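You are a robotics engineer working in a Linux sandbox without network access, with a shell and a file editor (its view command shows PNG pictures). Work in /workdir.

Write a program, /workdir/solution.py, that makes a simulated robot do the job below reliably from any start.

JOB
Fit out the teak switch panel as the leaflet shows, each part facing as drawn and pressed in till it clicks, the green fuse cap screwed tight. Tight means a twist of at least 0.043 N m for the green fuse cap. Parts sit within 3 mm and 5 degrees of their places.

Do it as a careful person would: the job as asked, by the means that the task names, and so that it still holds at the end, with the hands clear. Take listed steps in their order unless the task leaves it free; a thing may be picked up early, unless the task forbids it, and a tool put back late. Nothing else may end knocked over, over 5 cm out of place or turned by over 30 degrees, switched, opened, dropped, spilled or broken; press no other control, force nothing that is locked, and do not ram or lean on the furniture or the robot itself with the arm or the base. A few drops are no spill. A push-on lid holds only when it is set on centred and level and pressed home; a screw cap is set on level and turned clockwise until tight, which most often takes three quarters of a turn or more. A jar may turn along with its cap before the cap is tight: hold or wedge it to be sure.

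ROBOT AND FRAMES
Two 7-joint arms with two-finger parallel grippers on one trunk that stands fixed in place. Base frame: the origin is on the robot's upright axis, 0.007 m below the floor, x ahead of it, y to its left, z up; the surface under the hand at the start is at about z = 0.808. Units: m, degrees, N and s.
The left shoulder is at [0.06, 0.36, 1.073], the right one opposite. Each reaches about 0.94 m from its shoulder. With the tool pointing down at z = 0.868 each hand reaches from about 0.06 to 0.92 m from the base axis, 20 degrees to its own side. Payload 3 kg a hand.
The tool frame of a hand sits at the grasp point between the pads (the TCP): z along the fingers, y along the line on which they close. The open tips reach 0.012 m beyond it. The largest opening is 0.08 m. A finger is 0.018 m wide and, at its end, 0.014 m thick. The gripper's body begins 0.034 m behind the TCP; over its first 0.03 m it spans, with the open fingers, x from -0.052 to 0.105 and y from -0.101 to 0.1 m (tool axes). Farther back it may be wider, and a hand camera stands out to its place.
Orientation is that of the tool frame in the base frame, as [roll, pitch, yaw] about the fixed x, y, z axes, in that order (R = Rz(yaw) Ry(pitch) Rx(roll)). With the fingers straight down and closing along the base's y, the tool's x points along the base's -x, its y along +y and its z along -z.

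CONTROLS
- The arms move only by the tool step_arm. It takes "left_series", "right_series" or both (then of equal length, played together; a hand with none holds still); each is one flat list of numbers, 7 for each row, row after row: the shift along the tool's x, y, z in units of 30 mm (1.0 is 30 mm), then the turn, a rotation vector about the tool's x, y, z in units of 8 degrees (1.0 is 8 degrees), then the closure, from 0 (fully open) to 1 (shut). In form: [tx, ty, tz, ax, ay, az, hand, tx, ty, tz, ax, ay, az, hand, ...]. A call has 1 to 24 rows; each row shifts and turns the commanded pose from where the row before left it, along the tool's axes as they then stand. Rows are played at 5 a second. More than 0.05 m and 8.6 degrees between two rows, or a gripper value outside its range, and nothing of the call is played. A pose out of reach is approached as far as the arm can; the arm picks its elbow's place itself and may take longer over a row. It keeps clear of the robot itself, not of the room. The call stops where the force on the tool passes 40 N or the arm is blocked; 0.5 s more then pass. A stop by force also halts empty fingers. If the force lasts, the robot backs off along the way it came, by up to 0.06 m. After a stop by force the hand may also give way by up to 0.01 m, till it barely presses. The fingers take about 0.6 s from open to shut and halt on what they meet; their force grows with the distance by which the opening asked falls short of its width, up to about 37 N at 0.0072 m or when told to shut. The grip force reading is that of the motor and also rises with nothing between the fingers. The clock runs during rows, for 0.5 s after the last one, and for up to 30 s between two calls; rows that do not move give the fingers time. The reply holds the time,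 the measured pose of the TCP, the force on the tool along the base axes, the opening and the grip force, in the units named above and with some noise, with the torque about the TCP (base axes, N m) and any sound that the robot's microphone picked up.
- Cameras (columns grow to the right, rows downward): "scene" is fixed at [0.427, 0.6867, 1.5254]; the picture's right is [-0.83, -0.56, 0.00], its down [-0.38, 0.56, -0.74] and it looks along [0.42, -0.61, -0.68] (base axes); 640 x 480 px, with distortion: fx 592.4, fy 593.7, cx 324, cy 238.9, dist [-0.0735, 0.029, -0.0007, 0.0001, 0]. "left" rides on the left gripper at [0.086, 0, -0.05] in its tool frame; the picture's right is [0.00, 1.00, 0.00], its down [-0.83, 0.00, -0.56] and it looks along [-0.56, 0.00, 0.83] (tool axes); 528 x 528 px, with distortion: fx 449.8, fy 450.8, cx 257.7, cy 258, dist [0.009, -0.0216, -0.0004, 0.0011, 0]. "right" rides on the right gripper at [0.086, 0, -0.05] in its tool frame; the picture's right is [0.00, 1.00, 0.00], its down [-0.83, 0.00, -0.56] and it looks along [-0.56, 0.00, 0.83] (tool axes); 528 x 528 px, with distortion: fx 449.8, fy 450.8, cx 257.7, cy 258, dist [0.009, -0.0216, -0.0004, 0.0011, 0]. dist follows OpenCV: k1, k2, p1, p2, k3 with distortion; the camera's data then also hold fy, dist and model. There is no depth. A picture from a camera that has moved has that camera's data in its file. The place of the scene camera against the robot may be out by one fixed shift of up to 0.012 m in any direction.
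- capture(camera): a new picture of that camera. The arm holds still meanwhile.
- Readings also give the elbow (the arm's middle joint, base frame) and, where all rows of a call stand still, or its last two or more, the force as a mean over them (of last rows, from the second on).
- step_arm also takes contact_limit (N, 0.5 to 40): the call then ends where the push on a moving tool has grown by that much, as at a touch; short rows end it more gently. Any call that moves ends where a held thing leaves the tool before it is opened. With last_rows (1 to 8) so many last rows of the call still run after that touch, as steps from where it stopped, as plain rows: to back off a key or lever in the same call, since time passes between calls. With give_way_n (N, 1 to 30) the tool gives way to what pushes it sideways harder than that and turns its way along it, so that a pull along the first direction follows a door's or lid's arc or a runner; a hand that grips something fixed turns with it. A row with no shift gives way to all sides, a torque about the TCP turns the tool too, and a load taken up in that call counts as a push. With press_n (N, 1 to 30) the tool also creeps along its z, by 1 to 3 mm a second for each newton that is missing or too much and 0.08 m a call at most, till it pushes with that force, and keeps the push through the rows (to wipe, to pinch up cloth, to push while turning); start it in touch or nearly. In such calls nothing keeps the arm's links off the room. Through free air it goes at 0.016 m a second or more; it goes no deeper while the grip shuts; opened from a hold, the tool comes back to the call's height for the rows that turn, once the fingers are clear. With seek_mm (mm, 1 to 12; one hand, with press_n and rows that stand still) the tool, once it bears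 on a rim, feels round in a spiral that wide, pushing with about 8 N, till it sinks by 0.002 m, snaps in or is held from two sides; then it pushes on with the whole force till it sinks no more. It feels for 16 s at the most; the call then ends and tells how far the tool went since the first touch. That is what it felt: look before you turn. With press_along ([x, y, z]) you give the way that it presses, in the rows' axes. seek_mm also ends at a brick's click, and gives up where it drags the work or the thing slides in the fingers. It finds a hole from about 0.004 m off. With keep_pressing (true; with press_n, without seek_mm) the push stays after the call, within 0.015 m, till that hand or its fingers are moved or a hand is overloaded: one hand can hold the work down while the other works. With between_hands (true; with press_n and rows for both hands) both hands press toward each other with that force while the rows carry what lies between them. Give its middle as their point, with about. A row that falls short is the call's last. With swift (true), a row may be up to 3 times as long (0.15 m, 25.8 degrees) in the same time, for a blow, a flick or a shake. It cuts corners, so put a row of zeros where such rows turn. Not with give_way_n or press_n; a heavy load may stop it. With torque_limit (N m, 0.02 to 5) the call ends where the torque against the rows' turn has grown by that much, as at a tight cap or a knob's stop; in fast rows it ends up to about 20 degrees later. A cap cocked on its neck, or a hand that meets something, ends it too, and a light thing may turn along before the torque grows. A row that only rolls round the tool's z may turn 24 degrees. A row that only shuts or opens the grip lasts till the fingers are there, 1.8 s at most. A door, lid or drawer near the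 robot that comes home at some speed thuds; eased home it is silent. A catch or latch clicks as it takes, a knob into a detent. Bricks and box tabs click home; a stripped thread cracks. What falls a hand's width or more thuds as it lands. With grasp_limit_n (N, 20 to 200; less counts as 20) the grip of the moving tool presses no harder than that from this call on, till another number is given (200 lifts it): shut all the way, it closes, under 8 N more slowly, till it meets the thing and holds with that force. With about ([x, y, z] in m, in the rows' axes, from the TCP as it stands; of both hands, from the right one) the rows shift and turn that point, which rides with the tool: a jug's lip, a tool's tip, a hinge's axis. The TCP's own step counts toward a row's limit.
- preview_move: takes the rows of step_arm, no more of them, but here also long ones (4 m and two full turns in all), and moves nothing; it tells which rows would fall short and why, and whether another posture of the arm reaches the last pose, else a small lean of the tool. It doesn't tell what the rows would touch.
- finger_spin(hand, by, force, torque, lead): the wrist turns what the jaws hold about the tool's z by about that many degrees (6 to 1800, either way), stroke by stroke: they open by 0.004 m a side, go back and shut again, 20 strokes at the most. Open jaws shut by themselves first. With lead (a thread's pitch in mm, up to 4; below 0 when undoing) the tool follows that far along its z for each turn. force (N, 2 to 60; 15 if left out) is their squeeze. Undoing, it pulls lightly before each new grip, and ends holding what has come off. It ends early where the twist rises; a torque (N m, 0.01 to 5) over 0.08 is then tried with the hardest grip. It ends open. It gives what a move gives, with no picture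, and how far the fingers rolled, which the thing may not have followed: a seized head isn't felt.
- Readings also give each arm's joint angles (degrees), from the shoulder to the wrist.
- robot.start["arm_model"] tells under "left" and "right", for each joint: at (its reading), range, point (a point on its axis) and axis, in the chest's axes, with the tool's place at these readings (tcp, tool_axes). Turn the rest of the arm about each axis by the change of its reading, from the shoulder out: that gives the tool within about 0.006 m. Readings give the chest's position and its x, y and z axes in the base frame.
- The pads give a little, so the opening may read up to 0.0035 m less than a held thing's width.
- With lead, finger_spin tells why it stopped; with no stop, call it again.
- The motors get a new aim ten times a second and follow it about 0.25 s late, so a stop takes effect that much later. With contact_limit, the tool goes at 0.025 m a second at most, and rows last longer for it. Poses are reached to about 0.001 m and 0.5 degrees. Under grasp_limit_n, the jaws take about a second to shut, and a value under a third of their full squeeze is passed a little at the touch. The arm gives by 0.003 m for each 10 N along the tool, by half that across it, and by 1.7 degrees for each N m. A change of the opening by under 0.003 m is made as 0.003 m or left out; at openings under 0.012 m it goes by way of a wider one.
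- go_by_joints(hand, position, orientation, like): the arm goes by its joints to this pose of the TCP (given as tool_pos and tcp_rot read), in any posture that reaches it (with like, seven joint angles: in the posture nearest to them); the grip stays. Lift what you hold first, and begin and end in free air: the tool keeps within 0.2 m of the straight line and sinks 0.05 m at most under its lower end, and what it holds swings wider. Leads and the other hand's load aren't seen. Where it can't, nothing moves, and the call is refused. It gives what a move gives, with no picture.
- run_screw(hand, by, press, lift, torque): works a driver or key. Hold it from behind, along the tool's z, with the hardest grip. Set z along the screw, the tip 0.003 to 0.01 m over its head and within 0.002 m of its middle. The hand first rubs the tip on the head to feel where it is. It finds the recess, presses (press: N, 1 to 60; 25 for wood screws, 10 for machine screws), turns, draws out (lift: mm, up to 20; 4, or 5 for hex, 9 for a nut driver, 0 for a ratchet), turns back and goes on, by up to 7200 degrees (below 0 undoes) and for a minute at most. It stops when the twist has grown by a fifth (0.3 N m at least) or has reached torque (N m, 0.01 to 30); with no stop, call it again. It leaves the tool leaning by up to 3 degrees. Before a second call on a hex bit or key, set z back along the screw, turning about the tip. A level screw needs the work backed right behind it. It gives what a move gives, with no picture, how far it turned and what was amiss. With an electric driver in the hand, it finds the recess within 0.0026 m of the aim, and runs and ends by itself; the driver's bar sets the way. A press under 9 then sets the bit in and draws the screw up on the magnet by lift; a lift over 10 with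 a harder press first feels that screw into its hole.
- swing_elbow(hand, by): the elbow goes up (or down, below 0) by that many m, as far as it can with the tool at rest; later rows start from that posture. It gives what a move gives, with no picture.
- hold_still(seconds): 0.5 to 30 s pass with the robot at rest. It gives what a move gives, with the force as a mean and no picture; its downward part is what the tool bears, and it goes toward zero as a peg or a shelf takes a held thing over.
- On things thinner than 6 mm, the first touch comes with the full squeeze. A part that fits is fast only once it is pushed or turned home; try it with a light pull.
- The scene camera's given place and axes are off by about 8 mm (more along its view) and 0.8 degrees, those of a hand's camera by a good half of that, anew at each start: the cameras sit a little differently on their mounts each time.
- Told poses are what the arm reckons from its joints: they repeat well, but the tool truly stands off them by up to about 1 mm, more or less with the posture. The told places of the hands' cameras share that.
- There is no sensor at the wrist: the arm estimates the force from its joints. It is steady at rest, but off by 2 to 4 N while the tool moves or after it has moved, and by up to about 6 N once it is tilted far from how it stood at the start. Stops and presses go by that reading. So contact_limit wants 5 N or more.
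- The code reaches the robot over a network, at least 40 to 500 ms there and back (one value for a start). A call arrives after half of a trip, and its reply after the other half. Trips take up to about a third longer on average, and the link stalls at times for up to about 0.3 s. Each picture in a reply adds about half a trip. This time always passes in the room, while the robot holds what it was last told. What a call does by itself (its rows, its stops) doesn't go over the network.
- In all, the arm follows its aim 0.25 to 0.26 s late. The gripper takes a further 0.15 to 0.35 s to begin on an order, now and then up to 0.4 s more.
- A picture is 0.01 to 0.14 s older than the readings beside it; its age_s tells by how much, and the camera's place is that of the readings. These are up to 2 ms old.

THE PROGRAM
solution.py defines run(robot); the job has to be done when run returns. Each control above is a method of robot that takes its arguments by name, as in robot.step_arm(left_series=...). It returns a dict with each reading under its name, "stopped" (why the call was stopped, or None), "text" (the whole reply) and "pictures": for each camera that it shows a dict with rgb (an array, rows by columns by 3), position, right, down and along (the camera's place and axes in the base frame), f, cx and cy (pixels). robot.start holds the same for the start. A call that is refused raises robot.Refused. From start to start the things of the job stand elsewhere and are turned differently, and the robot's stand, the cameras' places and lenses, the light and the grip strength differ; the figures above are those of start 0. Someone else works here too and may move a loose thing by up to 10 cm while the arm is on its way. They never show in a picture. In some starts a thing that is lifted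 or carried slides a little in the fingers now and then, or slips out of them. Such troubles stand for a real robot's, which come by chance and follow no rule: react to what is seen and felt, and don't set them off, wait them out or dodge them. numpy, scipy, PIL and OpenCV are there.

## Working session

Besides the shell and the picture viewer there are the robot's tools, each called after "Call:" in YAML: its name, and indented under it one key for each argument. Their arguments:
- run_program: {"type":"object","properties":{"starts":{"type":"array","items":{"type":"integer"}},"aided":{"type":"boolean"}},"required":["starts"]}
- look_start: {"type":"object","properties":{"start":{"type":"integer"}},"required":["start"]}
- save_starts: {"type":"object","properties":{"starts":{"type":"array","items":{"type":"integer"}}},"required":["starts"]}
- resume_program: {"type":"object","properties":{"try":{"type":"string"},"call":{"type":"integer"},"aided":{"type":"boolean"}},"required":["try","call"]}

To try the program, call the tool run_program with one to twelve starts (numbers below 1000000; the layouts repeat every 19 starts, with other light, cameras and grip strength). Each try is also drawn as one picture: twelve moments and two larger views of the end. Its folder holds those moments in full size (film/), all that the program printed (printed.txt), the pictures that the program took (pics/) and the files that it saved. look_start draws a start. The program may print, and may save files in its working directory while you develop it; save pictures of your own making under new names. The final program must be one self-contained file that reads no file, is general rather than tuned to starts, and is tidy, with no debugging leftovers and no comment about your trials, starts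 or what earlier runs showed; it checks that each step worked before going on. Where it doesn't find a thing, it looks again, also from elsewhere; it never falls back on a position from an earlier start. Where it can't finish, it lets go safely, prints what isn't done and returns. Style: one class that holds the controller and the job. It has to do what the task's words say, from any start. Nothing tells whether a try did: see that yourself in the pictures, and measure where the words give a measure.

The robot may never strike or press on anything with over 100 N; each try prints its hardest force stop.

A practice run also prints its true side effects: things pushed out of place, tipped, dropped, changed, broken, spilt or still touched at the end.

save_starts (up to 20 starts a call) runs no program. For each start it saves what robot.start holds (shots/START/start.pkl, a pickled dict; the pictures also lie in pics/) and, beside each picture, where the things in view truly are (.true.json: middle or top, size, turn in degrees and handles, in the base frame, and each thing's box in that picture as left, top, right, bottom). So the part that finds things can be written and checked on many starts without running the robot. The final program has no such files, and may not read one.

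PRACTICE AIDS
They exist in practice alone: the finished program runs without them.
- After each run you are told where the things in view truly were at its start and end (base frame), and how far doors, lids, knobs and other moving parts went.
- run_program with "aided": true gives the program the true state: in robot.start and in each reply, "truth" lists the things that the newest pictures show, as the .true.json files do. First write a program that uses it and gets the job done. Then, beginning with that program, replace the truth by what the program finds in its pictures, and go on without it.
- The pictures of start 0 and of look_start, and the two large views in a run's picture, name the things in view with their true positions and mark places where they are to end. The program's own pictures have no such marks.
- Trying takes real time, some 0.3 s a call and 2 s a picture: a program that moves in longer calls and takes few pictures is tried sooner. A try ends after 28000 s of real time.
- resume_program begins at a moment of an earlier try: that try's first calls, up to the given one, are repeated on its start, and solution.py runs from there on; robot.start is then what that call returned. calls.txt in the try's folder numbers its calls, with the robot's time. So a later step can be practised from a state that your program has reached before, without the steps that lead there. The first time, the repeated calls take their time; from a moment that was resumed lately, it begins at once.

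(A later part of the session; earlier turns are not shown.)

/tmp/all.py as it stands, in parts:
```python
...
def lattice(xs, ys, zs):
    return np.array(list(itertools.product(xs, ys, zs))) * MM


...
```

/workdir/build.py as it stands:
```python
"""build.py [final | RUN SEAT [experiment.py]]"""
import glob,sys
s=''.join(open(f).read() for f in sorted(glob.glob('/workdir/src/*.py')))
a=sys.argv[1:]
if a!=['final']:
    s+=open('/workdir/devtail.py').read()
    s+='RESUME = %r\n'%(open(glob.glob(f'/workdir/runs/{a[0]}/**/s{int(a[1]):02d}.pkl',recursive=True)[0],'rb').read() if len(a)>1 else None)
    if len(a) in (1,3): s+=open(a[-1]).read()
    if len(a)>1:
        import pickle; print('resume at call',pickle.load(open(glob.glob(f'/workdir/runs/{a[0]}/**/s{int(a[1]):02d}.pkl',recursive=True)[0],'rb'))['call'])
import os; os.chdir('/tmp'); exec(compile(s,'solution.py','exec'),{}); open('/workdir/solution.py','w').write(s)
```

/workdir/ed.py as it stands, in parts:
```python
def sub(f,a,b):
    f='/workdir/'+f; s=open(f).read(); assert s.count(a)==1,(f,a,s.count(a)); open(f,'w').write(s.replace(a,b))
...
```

View /tmp/a.png

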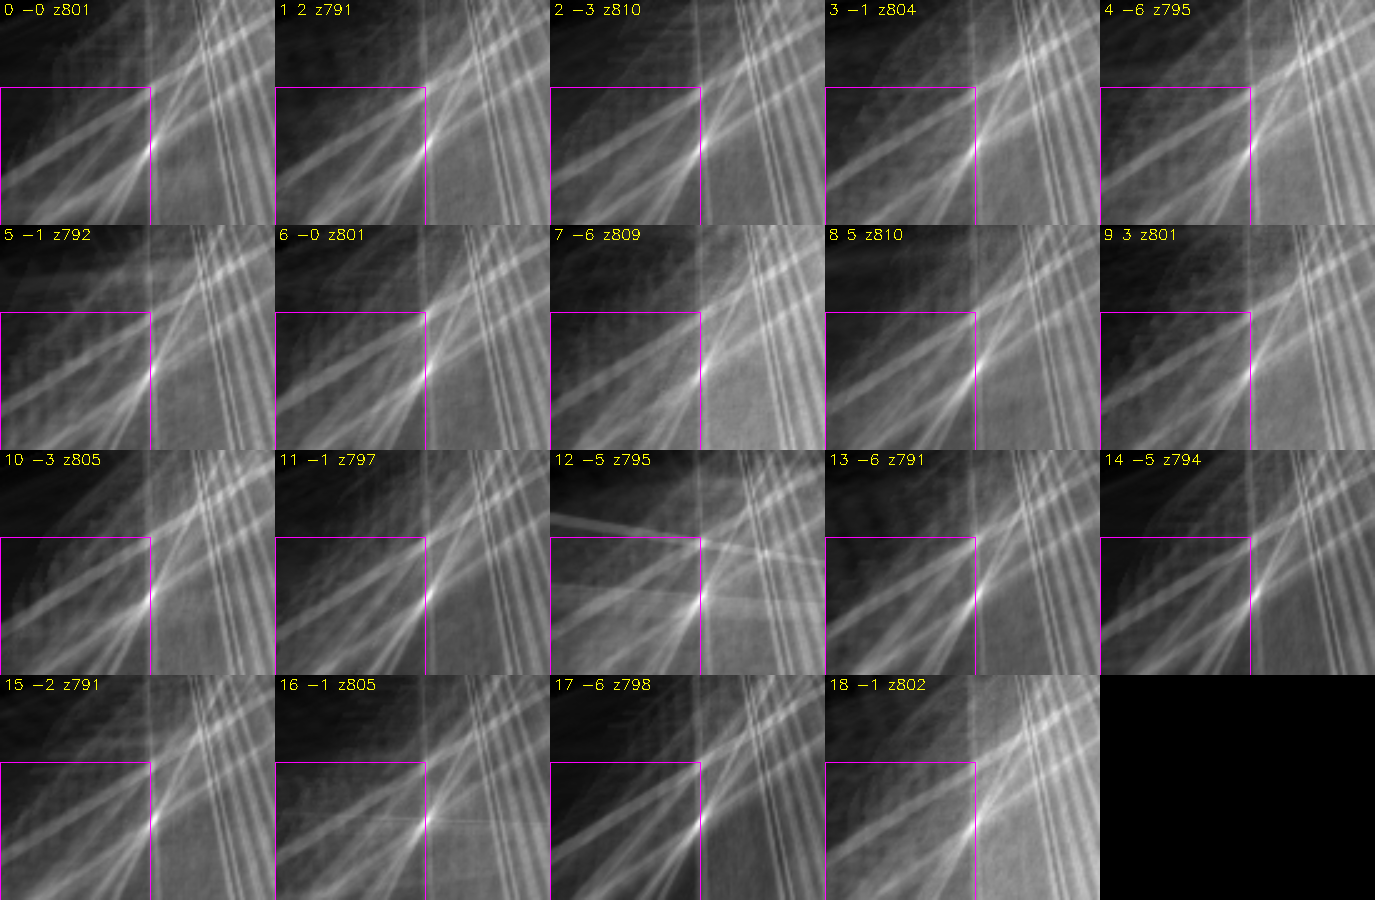

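```bash
cd /workdir && wc -l src/*.py && grep -n "def room_relief" -A25 src/d_arm.py
```

```text
    91 src/a_geometry.py
   245 src/b_shapes.py
   200 src/c_vision.py
   251 src/c_vision2.py
   244 src/d_arm.py
   214 src/e_control.py
   303 src/f_looking.py
   168 src/g_planning.py
   347 src/h_job.py
  2063 total
222:def room_relief():
223-    """The table with the leaflet, the wall behind it and the cabinet on its right."""
224-    cells = relief_cells()
225-    relief = np.full((len(MARGINS), *CELLS), -0.05, np.float32)
226-    for layer, margin in zip(relief, MARGINS):
227-        layer[inland(cells) > -margin] = margin
228-        layer[cells[..., 1] < margin - 0.44] = margin + 0.095
229-        layer[cells[..., 0] > 0.278 - margin] = 1
230-        layer[(cells[..., 0] > 0.23) & (abs(cells[..., 1]) < 0.21 + margin)] = 0.3
231-    raise_relief(relief, LEAFLET, LEAFLET_PLACE)
232-    return relief
233-
234-
235-def nearness(relief, points, costs):
236-    """For each set of points, the cost of the smallest margin that it fails to keep."""
237-    i, j = (np.clip((points[..., k] - CORNER[k]) / CELL, 0, CELLS[k] - 1).astype(np.int32) for k in (0, 1))
238-    total, close = np.zeros(len(points)), np.arange(len(points))
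239-    for layer, cost in zip(relief[::-1], costs[::-1]):
240-        close = close[(layer[i[close], j[close]] > points[close, :, 2]).any(1)]
241-        total[close] = cost
242-    return total
243-
244-
```

```bash
cd /workdir && cat t_clear.py && sed -n 1,110p src/d_arm.py
```

```text
"""t_clear.py run call: what is nearest to the hand at the planned pick"""
from dev import *
J,arm,v=reload(sys.argv[1],int(sys.argv[2])); seat=SEATS[len(J.fitted)]
plan=J.choose(seat); T=plan.pick; print(plan.cost,plan.arm.name,T[:3,3]/MM,(inverse(J.table)@T).round(3))
st=posture(arm,T[None]); print(st.leeway.T)
op=opening_for(T,apply(plan.part.pose,plan.part.form.corners))
for nm,P in (('finger',finger_points(np.array([op]))[0]),('body',BODY_POINTS),('wrist',apply(inverse(T),np.vstack([st.wrist+k*st.hinge+BALL_POINTS for k in (-.05,0,.05)])))):
    W=apply(T,P); r=[(W[:,2].min()-J.table[2,3],'table',P[W[:,2].argmin()])]
    for t in [J.panel,J.leaflet,*J.loose,*J.fitted]:
        if t is plan.part: continue
        d=np.min([depth(h,apply(inverse(t.pose),W)) for h in t.form.hulls],0); r.append((d.min(),getattr(t,'name','leaflet'),P[d.argmin()]))
    print(nm,[(round(a/MM,1),b,(c/MM).round().tolist()) for a,b,c in sorted(r,key=lambda x:x[0])[:2]])
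# The arms and hands.

DOWN = np.diag([-1.0, 1.0, -1.0, 1.0])
UP = np.array([0, 0, 1])
OPEN = 0.08
REACH = 0.95
TWIST = 0.065
ATTEMPTS = 12
PLAY = 9 * MM
# How the closing fingers may turn a part and push it aside, and what that costs: not at all, on the level, or tipping it.
NUDGES = ([(np.eye(4), 0, 0)],
          [(turn("z", twist), aside * MM, 2 * abs(twist) ** 0.5 + abs(aside) / 2)
           for twist in (0, -15, 15, -30, 30) for aside in (0, -6, 6, -12, 12)],
          [(lean(tip, toward) @ turn("z", twist), 0, (tip + abs(twist)) / 4)
           for tip in (15, 35) for toward in range(0, 360, 60) for twist in (-25, 0, 25)])
PAD_MIDDLE, PAD_HALF = np.array([0, 2.5]) * MM, np.array([6.5, 7]) * MM
UPPER_ARM, FOREARM, FOREARM_CRANK, WRIST_OFFSET, TOOL_LENGTH = 0.3266, 0.3928, 0.2116, 0.088, 0.207
FINGER = shape(prism("black", rectangle(19, 15.5, 0, 7.6), -8, 12.3),
               prism("white", rectangle(21, 22, 0, 16), -40, -8), step=10)


def lattice(xs, ys, zs):
    return np.array(list(itertools.product(xs, ys, zs))) * MM


def girdle(width, thickness, z, count):
    """Points round a finger, so many to a side."""
    corners = lifted(rectangle(width, thickness, 0, thickness / 2), z)
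    return np.linspace(corners, np.roll(corners, 1, 0), count, endpoint=False).reshape(-1, 3)


FINGER_POINTS = np.vstack([lattice((-7, 0, 7), (0, 5, 10), [12]),
                           *(girdle(18, 14, z, 4) for z in (9, 4, -1)),
                           girdle(19, 16, -6, 4), girdle(20, 19, -11, 4), girdle(21, 23, -17, 3),
                           girdle(21, 26, -24, 2), girdle(21, 26, -33, 2)])
BODY_POINTS = np.vstack([lattice((-19, 0, 19), np.linspace(-101, 101, 13), [-34]),
                         lattice((-22, 22), np.linspace(-102, 102, 12), [-46]),
                         lattice((-26, 26), np.linspace(-103, 103, 11), [-60]),
                         lattice((-32, 32), np.linspace(-104, 104, 11), (-85, -105)),
                         lattice((-18, 18), (-95, -70, 70, 95), [-130]),
                         lattice([96], (-14, 0, 14), [-44]),
                         lattice((86, 102), (-14, 0, 14), [-51]),
                         lattice((77, 108), (-14, 0, 14), [-59]),
                         lattice((45, 62), [0], [-70]),
                         lattice((-52.5, -38), (-17, 0, 17), (-45, -63, -81)),
                         *(lifted(circle(96), z)[::2] for z in (-115, -150, -185, -220))])
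BALL_POINTS = 0.055 * unit(lattice((-1, 0, 1), (-1, 0, 1), (-1.5, -0.3)))
MARGINS = np.array([1.2, 3, 7, 14]) * MM
BARRED, HIT = 20, 500
NEARNESS_COSTS = {"fingers": (HIT, 0.6, 0.2, 0), "body": (HIT, HIT, 2, 0.5), "wrist": (HIT, HIT, BARRED, 2),
                  "load": (HIT, BARRED, 5, 1)}


def posture(arm, poses):
    """How the arm stands, elbow up, at each tool pose, and how near to its limits that is."""
    z = poses[:, :3, 2]
    flange = poses[:, :3, 3] - TOOL_LENGTH * z
    back = arm.shoulder - flange + [0, 0, 0.05]
    for _ in range(7):
        side = across(back, z)
        wrist = flange + WRIST_OFFSET * side
        length = np.linalg.norm(arm.shoulder - wrist, axis=1, keepdims=True)
        line = (arm.shoulder - wrist) / length
        cosine = (FOREARM ** 2 + length ** 2 - UPPER_ARM ** 2) / (2 * FOREARM * length)
        rise = np.arccos(np.clip(cosine, -1, 1)) + FOREARM_CRANK
        back = np.cos(rise) * line + np.sin(rise) * across(np.array([0, 0, 1]), line)
    spare = UPPER_ARM + FOREARM - length[:, 0]
    bend = between(-back, z)
    roll = between(across(z, back), across(line, back))
    spin = (arm.side * heading(np.einsum("nk,nkj->jn", side, poses[:, :3, :2])) + 225) % 360 - 180
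    leeway = np.array([(spare - 0.005) / 0.025, (bend - 12) / 20, (150 - roll) / 50, (158 - abs(spin)) / 30])
    return Record(leeway=leeway, spin=spin, wrist=wrist, back=back, hinge=np.cross(side, z))


def lean_and_yaw(pose):
    z = pose[:3, 2]
    swing = lean(between(z, np.array([0, 0, -1])), heading(z))
    return rotvec(swing[:3, :3]), heading(-(swing.T @ pose)[:, 0])


def straight(start, goal, stride=0.04, sweep=7.5):
    """Evenly spaced poses after start, up to goal."""
    count = int(max(distance(start, goal) / stride, angle(start, goal) / sweep)) + 1
    spin = rotvec(start[:3, :3].T @ goal[:3, :3])
    way = goal[:3, 3] - start[:3, 3]
    return [shift(*way * t) @ start @ nudge(np.r_[0, 0, 0, spin * t])
            for t in np.arange(1, count + 1) / count]


def through(stops):
    """Closely spaced poses along stops that are given as position, lean and yaw, with a pause at each."""
    places = [stops[0]]
    for start, goal in zip(stops, stops[1:]):
        way = goal - start
        turned = np.hypot(np.degrees(np.linalg.norm(way[3:6])), way[6])
        count = int(max(np.linalg.norm(way[:3]) / 0.025, turned / 7)) + 1
        if abs(way).max() > 1e-6 or goal is stops[-1]:
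            places += [*np.linspace(start, goal, 2 * count + 1), goal]
    return np.array([nudge(place[:6]) @ turn("z", place[6]) @ DOWN for place in places])


def rows(poses, opening):
    """The series for step_arm that leads from the first pose through the others."""
    steps = [inverse(start) @ goal for start, goal in zip(poses, poses[1:])]
    return np.ravel([[*step[:3, 3] / 0.03, *np.degrees(rotvec(step[:3, :3])) / 8, 1 - opening / OPEN]
                     for step in steps]).tolist()


# The opening and the height at which fingertips press a part that is not pressed at its highest point.
PRESS_SPOTS = {"regulator": (14, 11), "bell push": (20, 11), "cover frame": (50, 9.8)}
```

```bash
cd /workdir && grep -n -E "^\s*(43[5-9]|44[0-6])\b" runs/031_start33/log.txt | cut -c1-260 | head -30; python t_clear.py 031_start33 442 2>&1 | tail -20
```

```text
Traceback (most recent call last):
  File "/workdir/t_clear.py", line 3, in <module>
    J,arm,v=reload(sys.argv[1],int(sys.argv[2])); seat=SEATS[len(J.fitted)]
            ~~~~~~^^^^^^^^^^^^^^^^^^^^^^^^^^^^^^
  File "/workdir/dev.py", line 72, in reload
    d=pickle.load(open(f'/workdir/runs/{run}/v{call:04d}.pkl','rb')); st=d['state']
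                  ~~~~^^^^^^^^^^^^^^^^^^^^^^^^^^^^^^^^^^^^^^^^^^^^^
FileNotFoundError: [Errno 2] No such file or directory: '/workdir/runs/031_start33/v0442.pkl'
```

```bash
cd /workdir && grep -n -E "^(43[5-9]|44[0-6])\b" runs/031_start33/calls.txt | cut -c1-260 | head -30; ls runs/031_start33/ | grep -E "04[2-5]"; grep -n "!!" runs/031_start33/log.txt | cut -c1-200; head -5 runs/031_start33/log.txt | cut -c1-200
```

```text
435:435 921.4 s step_arm
436:436 921.8 s capture
437:437 928.3 s step_arm
438:438 930.1 s step_arm
439:439 931.9 s step_arm
440:440 932.4 s preview_move
441:441 938.0 s step_arm
442:442 940.8 s step_arm
443:443 942.0 s step_arm
444:444 943.4 s step_arm
445:445 945.0 s step_arm
446:446 946.0 s step_arm
o0427_review.jpg
o0433_hold.jpg
o0436_hold.jpg
v0045.pkl
v0427.pkl
v0433.pkl
v0436.pkl
v0450.pkl
v0453.pkl
v0457.pkl
38:  !! carry #154 test drop
107:  !! carry #336 test drop
139:  !! pick #442 the right arm was stopped: stopped in row 11 (right hand): the force on the tool passed its limit at 46 N (the readings are from after the stop); the commanded pose is now the measu
149:  !! carry #503 test drop
162:  !! pick #609 the right arm does not get to where it has to look 
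206:  !! carry #785 test drop
215:  !! carry #846 test drop
231:  !! carry #928 test drop
268:  !! carry #1039 test drop
277:  !! carry #1102 test drop
286:  !! carry #1164 test drop
348:  !! carry #1323 test drop
365:  !! carry #1391 test drop
475:  !! carry #1656 test drop
482:  !! carry #1711 the knob does not go to its place in this grip
517:  !! carry #1827 test drop
#19 swing_elbow r [  -1.   29.   32.  105.  -32.   23. -130.] [   9.   27.   22.  106.  -22.   20. -136.] moved 0.2 
#37 swing_elbow l [  -7.   21.   30.  115.  -24.   18. -135.] [  16.   18.    8.  116.   -3.   16. -150.] moved 0.0 
== seat 0 pilot lamp #38 cpu 4
  #58 swing_elbow l [ 34.  24. -31. 102.  16.  52.  54.] [ 17.  21. -12. 102.   5.  51.  60.] moved 0.9 
 survey: missing {}  #84 cpu 38
```

```bash
cd /workdir && sed -n 130,146p runs/031_start33/log.txt | cut -c1-900; cat src/e_control.py
```

```text
  pick #421 right switch [-103.8 -216.    10.8] cost 8.3 w 45/54 14 > 15 [ -69.7 -294.1   11. ] tcp [-0.  -8.9  8.7]
   review #427 switch [ 0.3 -0.5 -0.8  0.6  0.1 -0.1] sup 0.52 col 0.89 
   #430  r CL [ 610.7 -171.6  814.3] F [ 0.8 -2.1  0.1] op 54.1 
   hold #433 [-0.2 -0.2 -0.2  0.  -0.1  0. ] sup 0.61 op 44.2 
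   hold #436 [ 0.1 -0.1  0.3 -0.  -0.1  0. ] sup 0.42 op 44.2 
   put #436 [ -69.7 -294.1   11. ] up 0.1 15
    #437  r CL [ 632.7 -254.   815.5] F [ 0.5 -2.8  0.5] op 44.2 
  pick #439 right switch [ -69.3 -294.6   11. ] cost 2.6 w 45/54 35v > 50 final tcp [-0.  -7.1 11.4]
   #442  r  [ 632.3 -261.9  894.1] F [ 1.2 -2.5 -0.2] op 80.0 stopped in row 11 (right hand): the force on the tool passed its limit at 46 N (the readings are from after the stop); the commanded pose is now the measured one
  !! pick #442 the right arm was stopped: stopped in row 11 (right hand): the force on the tool passed its limit at 46 N (the readings are from after the stop); the commanded pose is now the measured one 
 joints [4.6, 0.4, -30.2, 114.4, 0.2, 65.6, -0.8] [-3.5, 20.6, 6.7, 121.3, 48.8, 44.6, -120.2]
  #463 swing_elbow r [ 43.  21. -32. 105.  12.  52.  68.] [ 19.  19.  -6. 105.   1.  52.  76.] moved 0.3 
  #484 swing_elbow l [ 42.  25. -41. 104.  20.  52.  47.] [ 35.  23. -33. 104.  16.  52.  50.] moved 0.2 
 survey: missing {}  #488 cpu 217
  pick #488 right switch [ -67.8 -293.6   10.9] cost 5.1 w 45/54 35v > 50 final tcp [-0.  -7.1 11.4]
   review #492 switch [-0.2  1.  -0.   1.5 -0.3 -1.6] sup 0.67 col 0.85 
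   #495  r CL [ 632.7 -254.2  812.4] F [-0.7 -2.4  0.4] op 54.1 
class PanelFitter:
    """The robot's controller, what it has seen of the table, and the steps of the job.

    A step that does not work out raises RuntimeError.
    """

    def __init__(self, robot):
        self.robot, self.reply = robot, robot.start
        self.arms = [self.new_arm("right", -1), self.new_arm("left", 1)]
        self.panel = self.table = self.leaflet = self.relief = None
        self.loose, self.fitted = [], []
        self.sounds, self.balks = "", 0
        self.chance = np.random.default_rng(0)

    def new_arm(self, name, side):
        chest = rigid(np.transpose(self.reply["chest axes"]), self.reply["chest position"])
        arm = Record(name=name, side=side, shoulder=apply(chest, [0.06, 0.36 * side, 0]),
                     home=chest @ shift(0.56, 0.6 * side, 0.02) @ turn("z", 25 * side) @ DOWN,
                     opening=OPEN, held=None, creams=[(5.1, 0.07, -0.17)], mishaps=[])
        arm.aim = self.tool(arm)
        arm.mount = arm.told_mount = inverse(arm.aim) @ camera_pose(self.reply["pictures"][name])
        return arm

    # Moving.

    def tool(self, arm):
        facing = Rotation.from_euler("xyz", self.reply[arm.name + "_tcp_rot"], degrees=True)
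        return rigid(facing.as_matrix(), self.reply[arm.name + "_tool_pos"])

    def call(self, control, **arguments):
        """Calls the robot, and keeps its latest readings and what it heard."""
        reply = getattr(self.robot, control)(**arguments)
        self.sounds += " ".join(line for line in reply["text"].splitlines() if line.startswith("heard"))
        if control not in ("capture", "preview_move"):
            self.reply = reply
        return reply

    def ask(self, control, arm, **arguments):
        """Runs one of the robot's own routines, unless it refuses."""
        try:
            self.call(control, hand=arm.name, **arguments)
        except self.robot.Refused:
            return False
        arm.aim = self.tool(arm)
        return True

    def play(self, arm, poses, **options):
        """Takes the tool through poses, and tells whether it got there without a stop."""
        for first in range(0, len(poses), 24):
            batch = [arm.aim, *poses[first:first + 24]]
            self.call("step_arm", **{arm.name + "_series": rows(batch, arm.opening)}, **options)
            arm.aim = self.tool(arm) if self.reply["stopped"] else batch[-1]
            if arm.held and "left the tool" in str(self.reply["stopped"]):
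                raise RuntimeError(f"the {arm.held.name} has left the fingers")
            if self.reply["stopped"]:
                return False
        return True

    def follow(self, arm, poses):
        """A move through free air."""
        goal = poses[-1]
        for _ in range(3):
            if not self.play(arm, [*poses, goal]):
                raise RuntimeError(f"the {arm.name} arm was stopped: {self.reply['stopped']}")
            if distance(self.tool(arm), goal) < 1.5 * MM and angle(self.tool(arm), goal) < 1.2:
                return
            arm.aim = self.tool(arm)
            poses = straight(arm.aim, goal)
        raise RuntimeError(f"the {arm.name} arm falls short of its aim")

    def steer(self, arm, goal, within=0.2 * MM):
        """Brings the tool to a pose near by as exactly as the joints' friction allows."""
        self.follow(arm, straight(arm.aim, goal, 8 * MM) + [goal] * 2)
        for gain in (0, 0.6, 0.6, 0, 0.6):
            error = departure(goal, self.tool(arm), goal) * UNITS
            if np.linalg.norm(error * [1, 1, 1, 0.04, 0.04, 0.04]) < within:
                return
            self.play(arm, [goal @ nudge(gain * error) @ inverse(goal) @ arm.aim] * 3)

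    def lift(self, arm, height):
        self.play(arm, straight(arm.aim, shift(z=height) @ arm.aim, 0.01))

    def ease(self, arm, goal, stride):
        """Goes toward a pose till something is touched, and tells how far from it that ended."""
        if not self.play(arm, straight(arm.aim, goal, stride) + [goal], contact_limit=8):
            self.play(arm, [arm.aim])
        return abs(self.tool(arm)[2, 3] - goal[2, 3])

    def set_grip(self, arm, opening):
        arm.opening = min(opening, OPEN)
        self.play(arm, [arm.aim] * 3)

    def try_travel(self, arm, goal):
        """Goes to a pose with the elbow up, if need be from a fresh posture; tells whether there was a way."""
        for other in self.arms:
            if other is not arm and distance(other.aim, other.home) > 0.02:
                self.go_home(other)
        poses = self.route(arm, goal)
        open_way = self.reaches(arm, poses)
        if not open_way and not arm.held:
            self.go_home(arm)
            poses = self.route(arm, goal)
            open_way = self.reaches(arm, poses)
        if not open_way:
            arm.mishaps.append(goal)
            return False
        self.follow(arm, poses)
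        if abs(self.reply[arm.name + "_joint angles"][2]) > 30:
            self.ask("swing_elbow", arm, by=0.2)
        return True

    def travel(self, arm, goal):
        if not self.try_travel(arm, goal):
            raise RuntimeError(f"the {arm.name} arm finds no way")

    def go_home(self, arm):
        """Takes an arm aside, and straightens its posture if it has wound itself up."""
        if not self.route(arm, arm.home):
            self.lift(arm, 0.08)
        self.play(arm, self.route(arm, arm.home) or straight(arm.aim, arm.home))
        joints, fresh = self.reply[arm.name + "_joint angles"], [25 * arm.side, 2, 0, 114, 0, 64, 0]
        if abs(np.subtract(joints, fresh)).max() > 45 and self.tool(arm)[2, 3] > arm.home[2, 3] - 0.08:
            facing = Rotation.from_matrix(arm.home[:3, :3]).as_euler("xyz", degrees=True)
            self.ask("go_by_joints", arm, position=arm.home[:3, 3].tolist(), orientation=facing.tolist(), like=fresh)
        if distance(self.tool(arm), arm.aim) > 0.01 or angle(self.tool(arm), arm.aim) > 4:
            arm.aim = self.tool(arm)

    def reaches(self, arm, poses):
        stride = max(2, len(poses) // 23 + 1)
        series = rows([arm.aim, *poses[::-stride][::-1]], arm.opening)
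        return bool(poses) and "fall short" not in self.call("preview_move", **{arm.name + "_series": series})["text"]

    def route(self, arm, goal):
        """The way to a pose that keeps best clear of the room and of the arm's limits, if there is one."""
        start, end = (np.r_[pose[:3, 3], *lean_and_yaw(pose)] for pose in (arm.aim, goal))
        yaw = start[6] + (end[6] - start[6] + 180) % 360 - 180
        load = None if arm.held is None else apply(inverse(arm.held.grasp), arm.held.form.edge[::4])
        opening = arm.opening if arm.held is None else arm.held.width
        best = Record(cost=np.inf)
        for detours in self.detours(arm, start, end):
            for end[6], stops in itertools.product((yaw, yaw - np.copysign(360, yaw - start[6])), detours):
                poses = through([start, *(np.r_[s[:6], start[6] + s[6] * (end[6] - start[6])] for s in stops), end])
                if abs(np.diff(posture(arm, poses).spin)).max() > 90:
                    continue
                costs = self.effort(arm, poses, np.full(len(poses), opening), load, moving=True)
                granted = np.full(len(poses), min(max(costs[0], costs[-1]), 3))
                for k in (0, -1):
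                    granted[abs(poses - poses[k])[:, :2].max((1, 2)) < 1e-4] = max(costs[k], granted.min())
                costs = 0.05 + (costs - granted).clip(0)
                if arm.held:
                    over = apply(inverse(self.table), poses[:, :3, 3])
                    costs += over[:, 2] + 7 * np.exp(-inland(over).clip(-0.02) / (0.6 * over[:, 2]))
                if costs.sum() < best.cost:
                    best = Record(cost=costs.sum(), poses=poses[2::2])
            if best.cost < 10:
                break
        return list(best.poses) if best.cost < HIT - BARRED else []

    def detours(self, arm, start, end):
        """Stops to go by, plain ways first. Their yaw is given as a share of the whole turn."""
        def stop(near, z, inward, upright, share):
            place = near[:2] + inward * (np.array([0.58, 0.5 * (near[1] + 0.2 * arm.side)]) - near[:2])
            return np.r_[place, max(z, near[2]), near[3:6] * (1 - upright), share]

        def off_the_edge(near, low, high, margin, share):
            half = TABLE_HALF - margin
            place = apply(inverse(self.table), near[:3])[:2].clip(TABLE_MIDDLE - half, TABLE_MIDDLE + half)
            inner = np.r_[apply(self.table, [*place, 0])[:2], near[2:]]
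            return [stop(near, low, 0, 0, share), stop(inner, low, 0, 0, share), stop(inner, high, 0, 0, share)]

        heights = self.table[2, 3] + np.array([0.055, 0.07, 0.085, 0.1, 0.125, 0.17, 0.23]) if self.panel else [0]
        plain = [[]] + [[stop(start, z, 0, 0, 0), stop(end, z, 0, 0, 1)] for z in heights]
        if arm.held:
            plain += [off_the_edge(start, low, z, margin, 0) + off_the_edge(end, low, z, margin * both, 1)[::-1]
                      for z in heights[:-1] for low in heights[:4] if low <= z
                      for margin in (0.13, 0.18) for both in (0, 1)]
        yield plain
        yield [[stop(start, z, 0, 0, 0), stop(start, z, *leaving, share), stop(end, z, *coming, 1 - share),
                stop(end, z, 0, 0, 1)]
               for z in heights[-4:] for share in (0, 0.3)
               for leaving, coming in itertools.product(((0, 1), (0.5, 0), (0.8, 1)), repeat=2)]

    def effort(self, arm, poses, openings, load=None, moving=False):
        """What tool poses cost in nearness to the arm's limits and to things; BARRED or more rules one out."""
        stance = posture(arm, poses)
        costs = ((1 - stance.leeway).clip(0) ** 2).sum(0) + 200 * (-stance.leeway).clip(0).sum(0)
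        if self.panel is None:
            return costs
        back = inverse(self.table)
        poses = back @ poses
        centres = [stance.wrist + 0.05 * stance.hinge, stance.wrist - 0.05 * stance.hinge, stance.wrist]
        centres = apply(back, np.stack(centres, 1))[:, :, None]
        groups = [(lambda k: apply_each(poses[k], finger_points(openings[k])), "load" if moving else "fingers"),
                  (lambda k: apply_each(poses[k], BODY_POINTS), "wrist" if moving else "body"),
                  (lambda k: (centres[k] + BALL_POINTS).reshape(len(k), 3 * len(BALL_POINTS), 3), "wrist")]
        if load is not None:
            groups.append((lambda k: apply_each(poses[k], load), "load"))
        for points, kind in groups:
            live = np.flatnonzero(moving | (costs < BARRED))
            costs[live] += nearness(self.relief, points(live), NEARNESS_COSTS[kind])
        return np.where(moving | (costs < BARRED), costs, np.inf)

    def qualms(self, arm, poses):
        """A cost for tool poses that are like those at which something has gone wrong."""
        return sum(2.5 * (np.linalg.norm((poses - mishap) * [2.3, 2.3, 2.3, 6], axis=(1, 2)) < 1)
                   for mishap in arm.mishaps)

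    def map_out(self, *left_out):
        """Draws the relief of all things but those left out."""
        self.relief = room_relief().copy()
        for thing in [self.panel, *self.loose, *self.fitted]:
            if not any(thing is other for other in left_out):
                raise_relief(self.relief, thing.form, inverse(self.table) @ thing.pose)
```

```bash
cd /workdir && python - <<'E'
from ed import *
sub('d_arm',"""                         lattice((45, 62), [0], [-70]),
""","""                         lattice((92, 110), (-14, 0, 14), [-78]),
                         lattice((45, 62), [0], [-70]),
""")
E
cat ed.py; python build.py && cat t_plan.py && (timeout 560 python t_plan.py 14 3 2>&1 | tail -50)
```

```text
def sub(f,a,b):
    f='/workdir/'+f; s=open(f).read(); assert s.count(a)==1,(f,a,s.count(a)); open(f,'w').write(s.replace(a,b))
def redef(f,name,text):
    """replace a def (top level or method) by text"""
    import re
    f='/workdir/'+f; s=open(f).read()
    m=re.search(r'^( *)def %s\(.*?(?=\n+^(?:\1)?\S|\n*\Z)'%name,s,re.S|re.M); assert m,(f,name)
    open(f,'w').write(s[:m.start()]+text.strip('\n')+s[m.end():])
from dev import *
F=pickle.load(open('found2.pkl','rb')); R=pickle.load(open('refined.pkl','rb')); CAL=pickle.load(open('cal.pkl','rb'))
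def mkjob(n):
    J=PanelFitter(Record(start=pickle.load(open(f'shots/{n}/start.pkl','rb'))))
    J.set_room(CAL[n]['right'][1])
    J.loose=[Record(name=k,form=SHAPES[k],pose=p) for k,p in F[n]]
    return J
def tl(T): return '%.0f%s'%(between(T[:3,2],np.array([0,0,-1])),'v' if T[2,0]<-.1 else '')
def go(n):
    J=mkjob(n); t=time.time(); o=[]
    for seat in SEATS:
        C=[p for p in J.loose if p.name==seat.name]
        if not C: o.append('NO '+seat.name); continue
        goal=J.panel.pose@seat.place
        C.sort(key=lambda p:p.pose[0,3]); r=None
        for p in C:
            q=J.plan(p,seat)
            if r is None or q.cost<r.cost: r=q
            if r.cost<8: break
        p=r.part; p0=p.pose; s=f'{seat.name[:6]} {r.cost:.0f}'+('!!!' if r.cost>14 else '')
        for k in range(4):
            if r.cost>100: break
            s+=f' {r.arm.name[0]}{r.width*1000:.0f}/{opening_for(r.pick,apply(p.pose,p.form.corners))*1000:.0f}:{tl(r.pick)}>{tl(r.place@r.grasp)}'
            if r.final: break
            p.pose=r.place; r=J.plan(p,seat)
        if len(sys.argv)>1 or '!!!' in s: o.append(s+(' at %s'%(apply(inverse(J.table),p0[:3,3])[:2]*1000).round() if '!!!' in s else ''))
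        J.loose=[x for x in J.loose if x is not p]; p.pose=goal; J.fitted.append(p)
    return f'{n} {time.time()-t:.0f}s: '+' | '.join(o)
if __name__=='__main__':
    from multiprocessing import Pool
    cv2.setNumThreads(1); ns=list(map(int,sys.argv[1:])) or range(19)
    print('\n'.join(Pool(2).map(go,ns,1)))
14 88s: pilot  9 r45/54:5>5 l45/54:35v>50 | fuse h 8 r45/54:4>5 r45/54:35v>50 | switch 8 l45/54:24v>60 r45/54:20>20 | switch 7 l45/54:30>55v l45/54:30>30 | switch 8 l45/54:6>5 r45/54:55v>30 | switch 8 r45/54:14>15 r45/54:35v>50 | regula 2 r45/54:30>30 | main s 0 r45/54:0>0 | blank 4 l45/54:30v>55 | switch 6 l45/54:24v>60 l45/54:20>20 | socket 0 r45/54:0>0 | switch 8 r45/54:4>5 r45/54:25v>60 | bell p 6 l45/54:6>5 l45/54:55v>30 | cover  3 r60/69:0>0 | cover  3 l60/69:10>10 | socket 3 r11/31:10v>10v | knob 2 r26/35:7>10 | fuse c 28!!! r23/56:0>15 l18/27:40v>50 at [  92. -146.]
3 88s: pilot  11 r45/54:5>5 r45/54:30v>55 | fuse h 18!!! r33/42:6>5 r45/54:30v>55 at [  87. -185.] | switch 2 r45/54:34v>50 | switch 8 l45/54:22v>15v r45/54:45v>40 | switch 6 l45/54:34v>50 l45/54:35>35 | switch 7 l45/54:29v>55 r45/54:35>35 | regula 5 l45/54:10v>10v r45/54:20>20 | main s 0 r45/54:0>0 | blank 4 l45/54:30v>55 | switch 10 l45/54:23v>60 l45/54:10>10 | socket 1 r45/54:1>0 | switch 14!!! r45/64:54v>30 at [ -69. -341.] | bell p 3 r45/54:78>10v | cover  3 r60/69:1>0 | cover  3 l60/69:0>0 | socket 1 r11/31:1>0 | knob 4 l26/35:39>40 | fuse c 13 r18/27:13v>10v r18/27:55v>35Traceback (most recent call last):
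  File "<stdin>", line 2, in <module>
  File "/workdir/ed.py", line 2, in sub
    f='/workdir/'+f; s=open(f).read(); assert s.count(a)==1,(f,a,s.count(a)); open(f,'w').write(s.replace(a,b))
                       ~~~~^^^
FileNotFoundError: [Errno 2] No such file or directory: '/workdir/d_arm'
```

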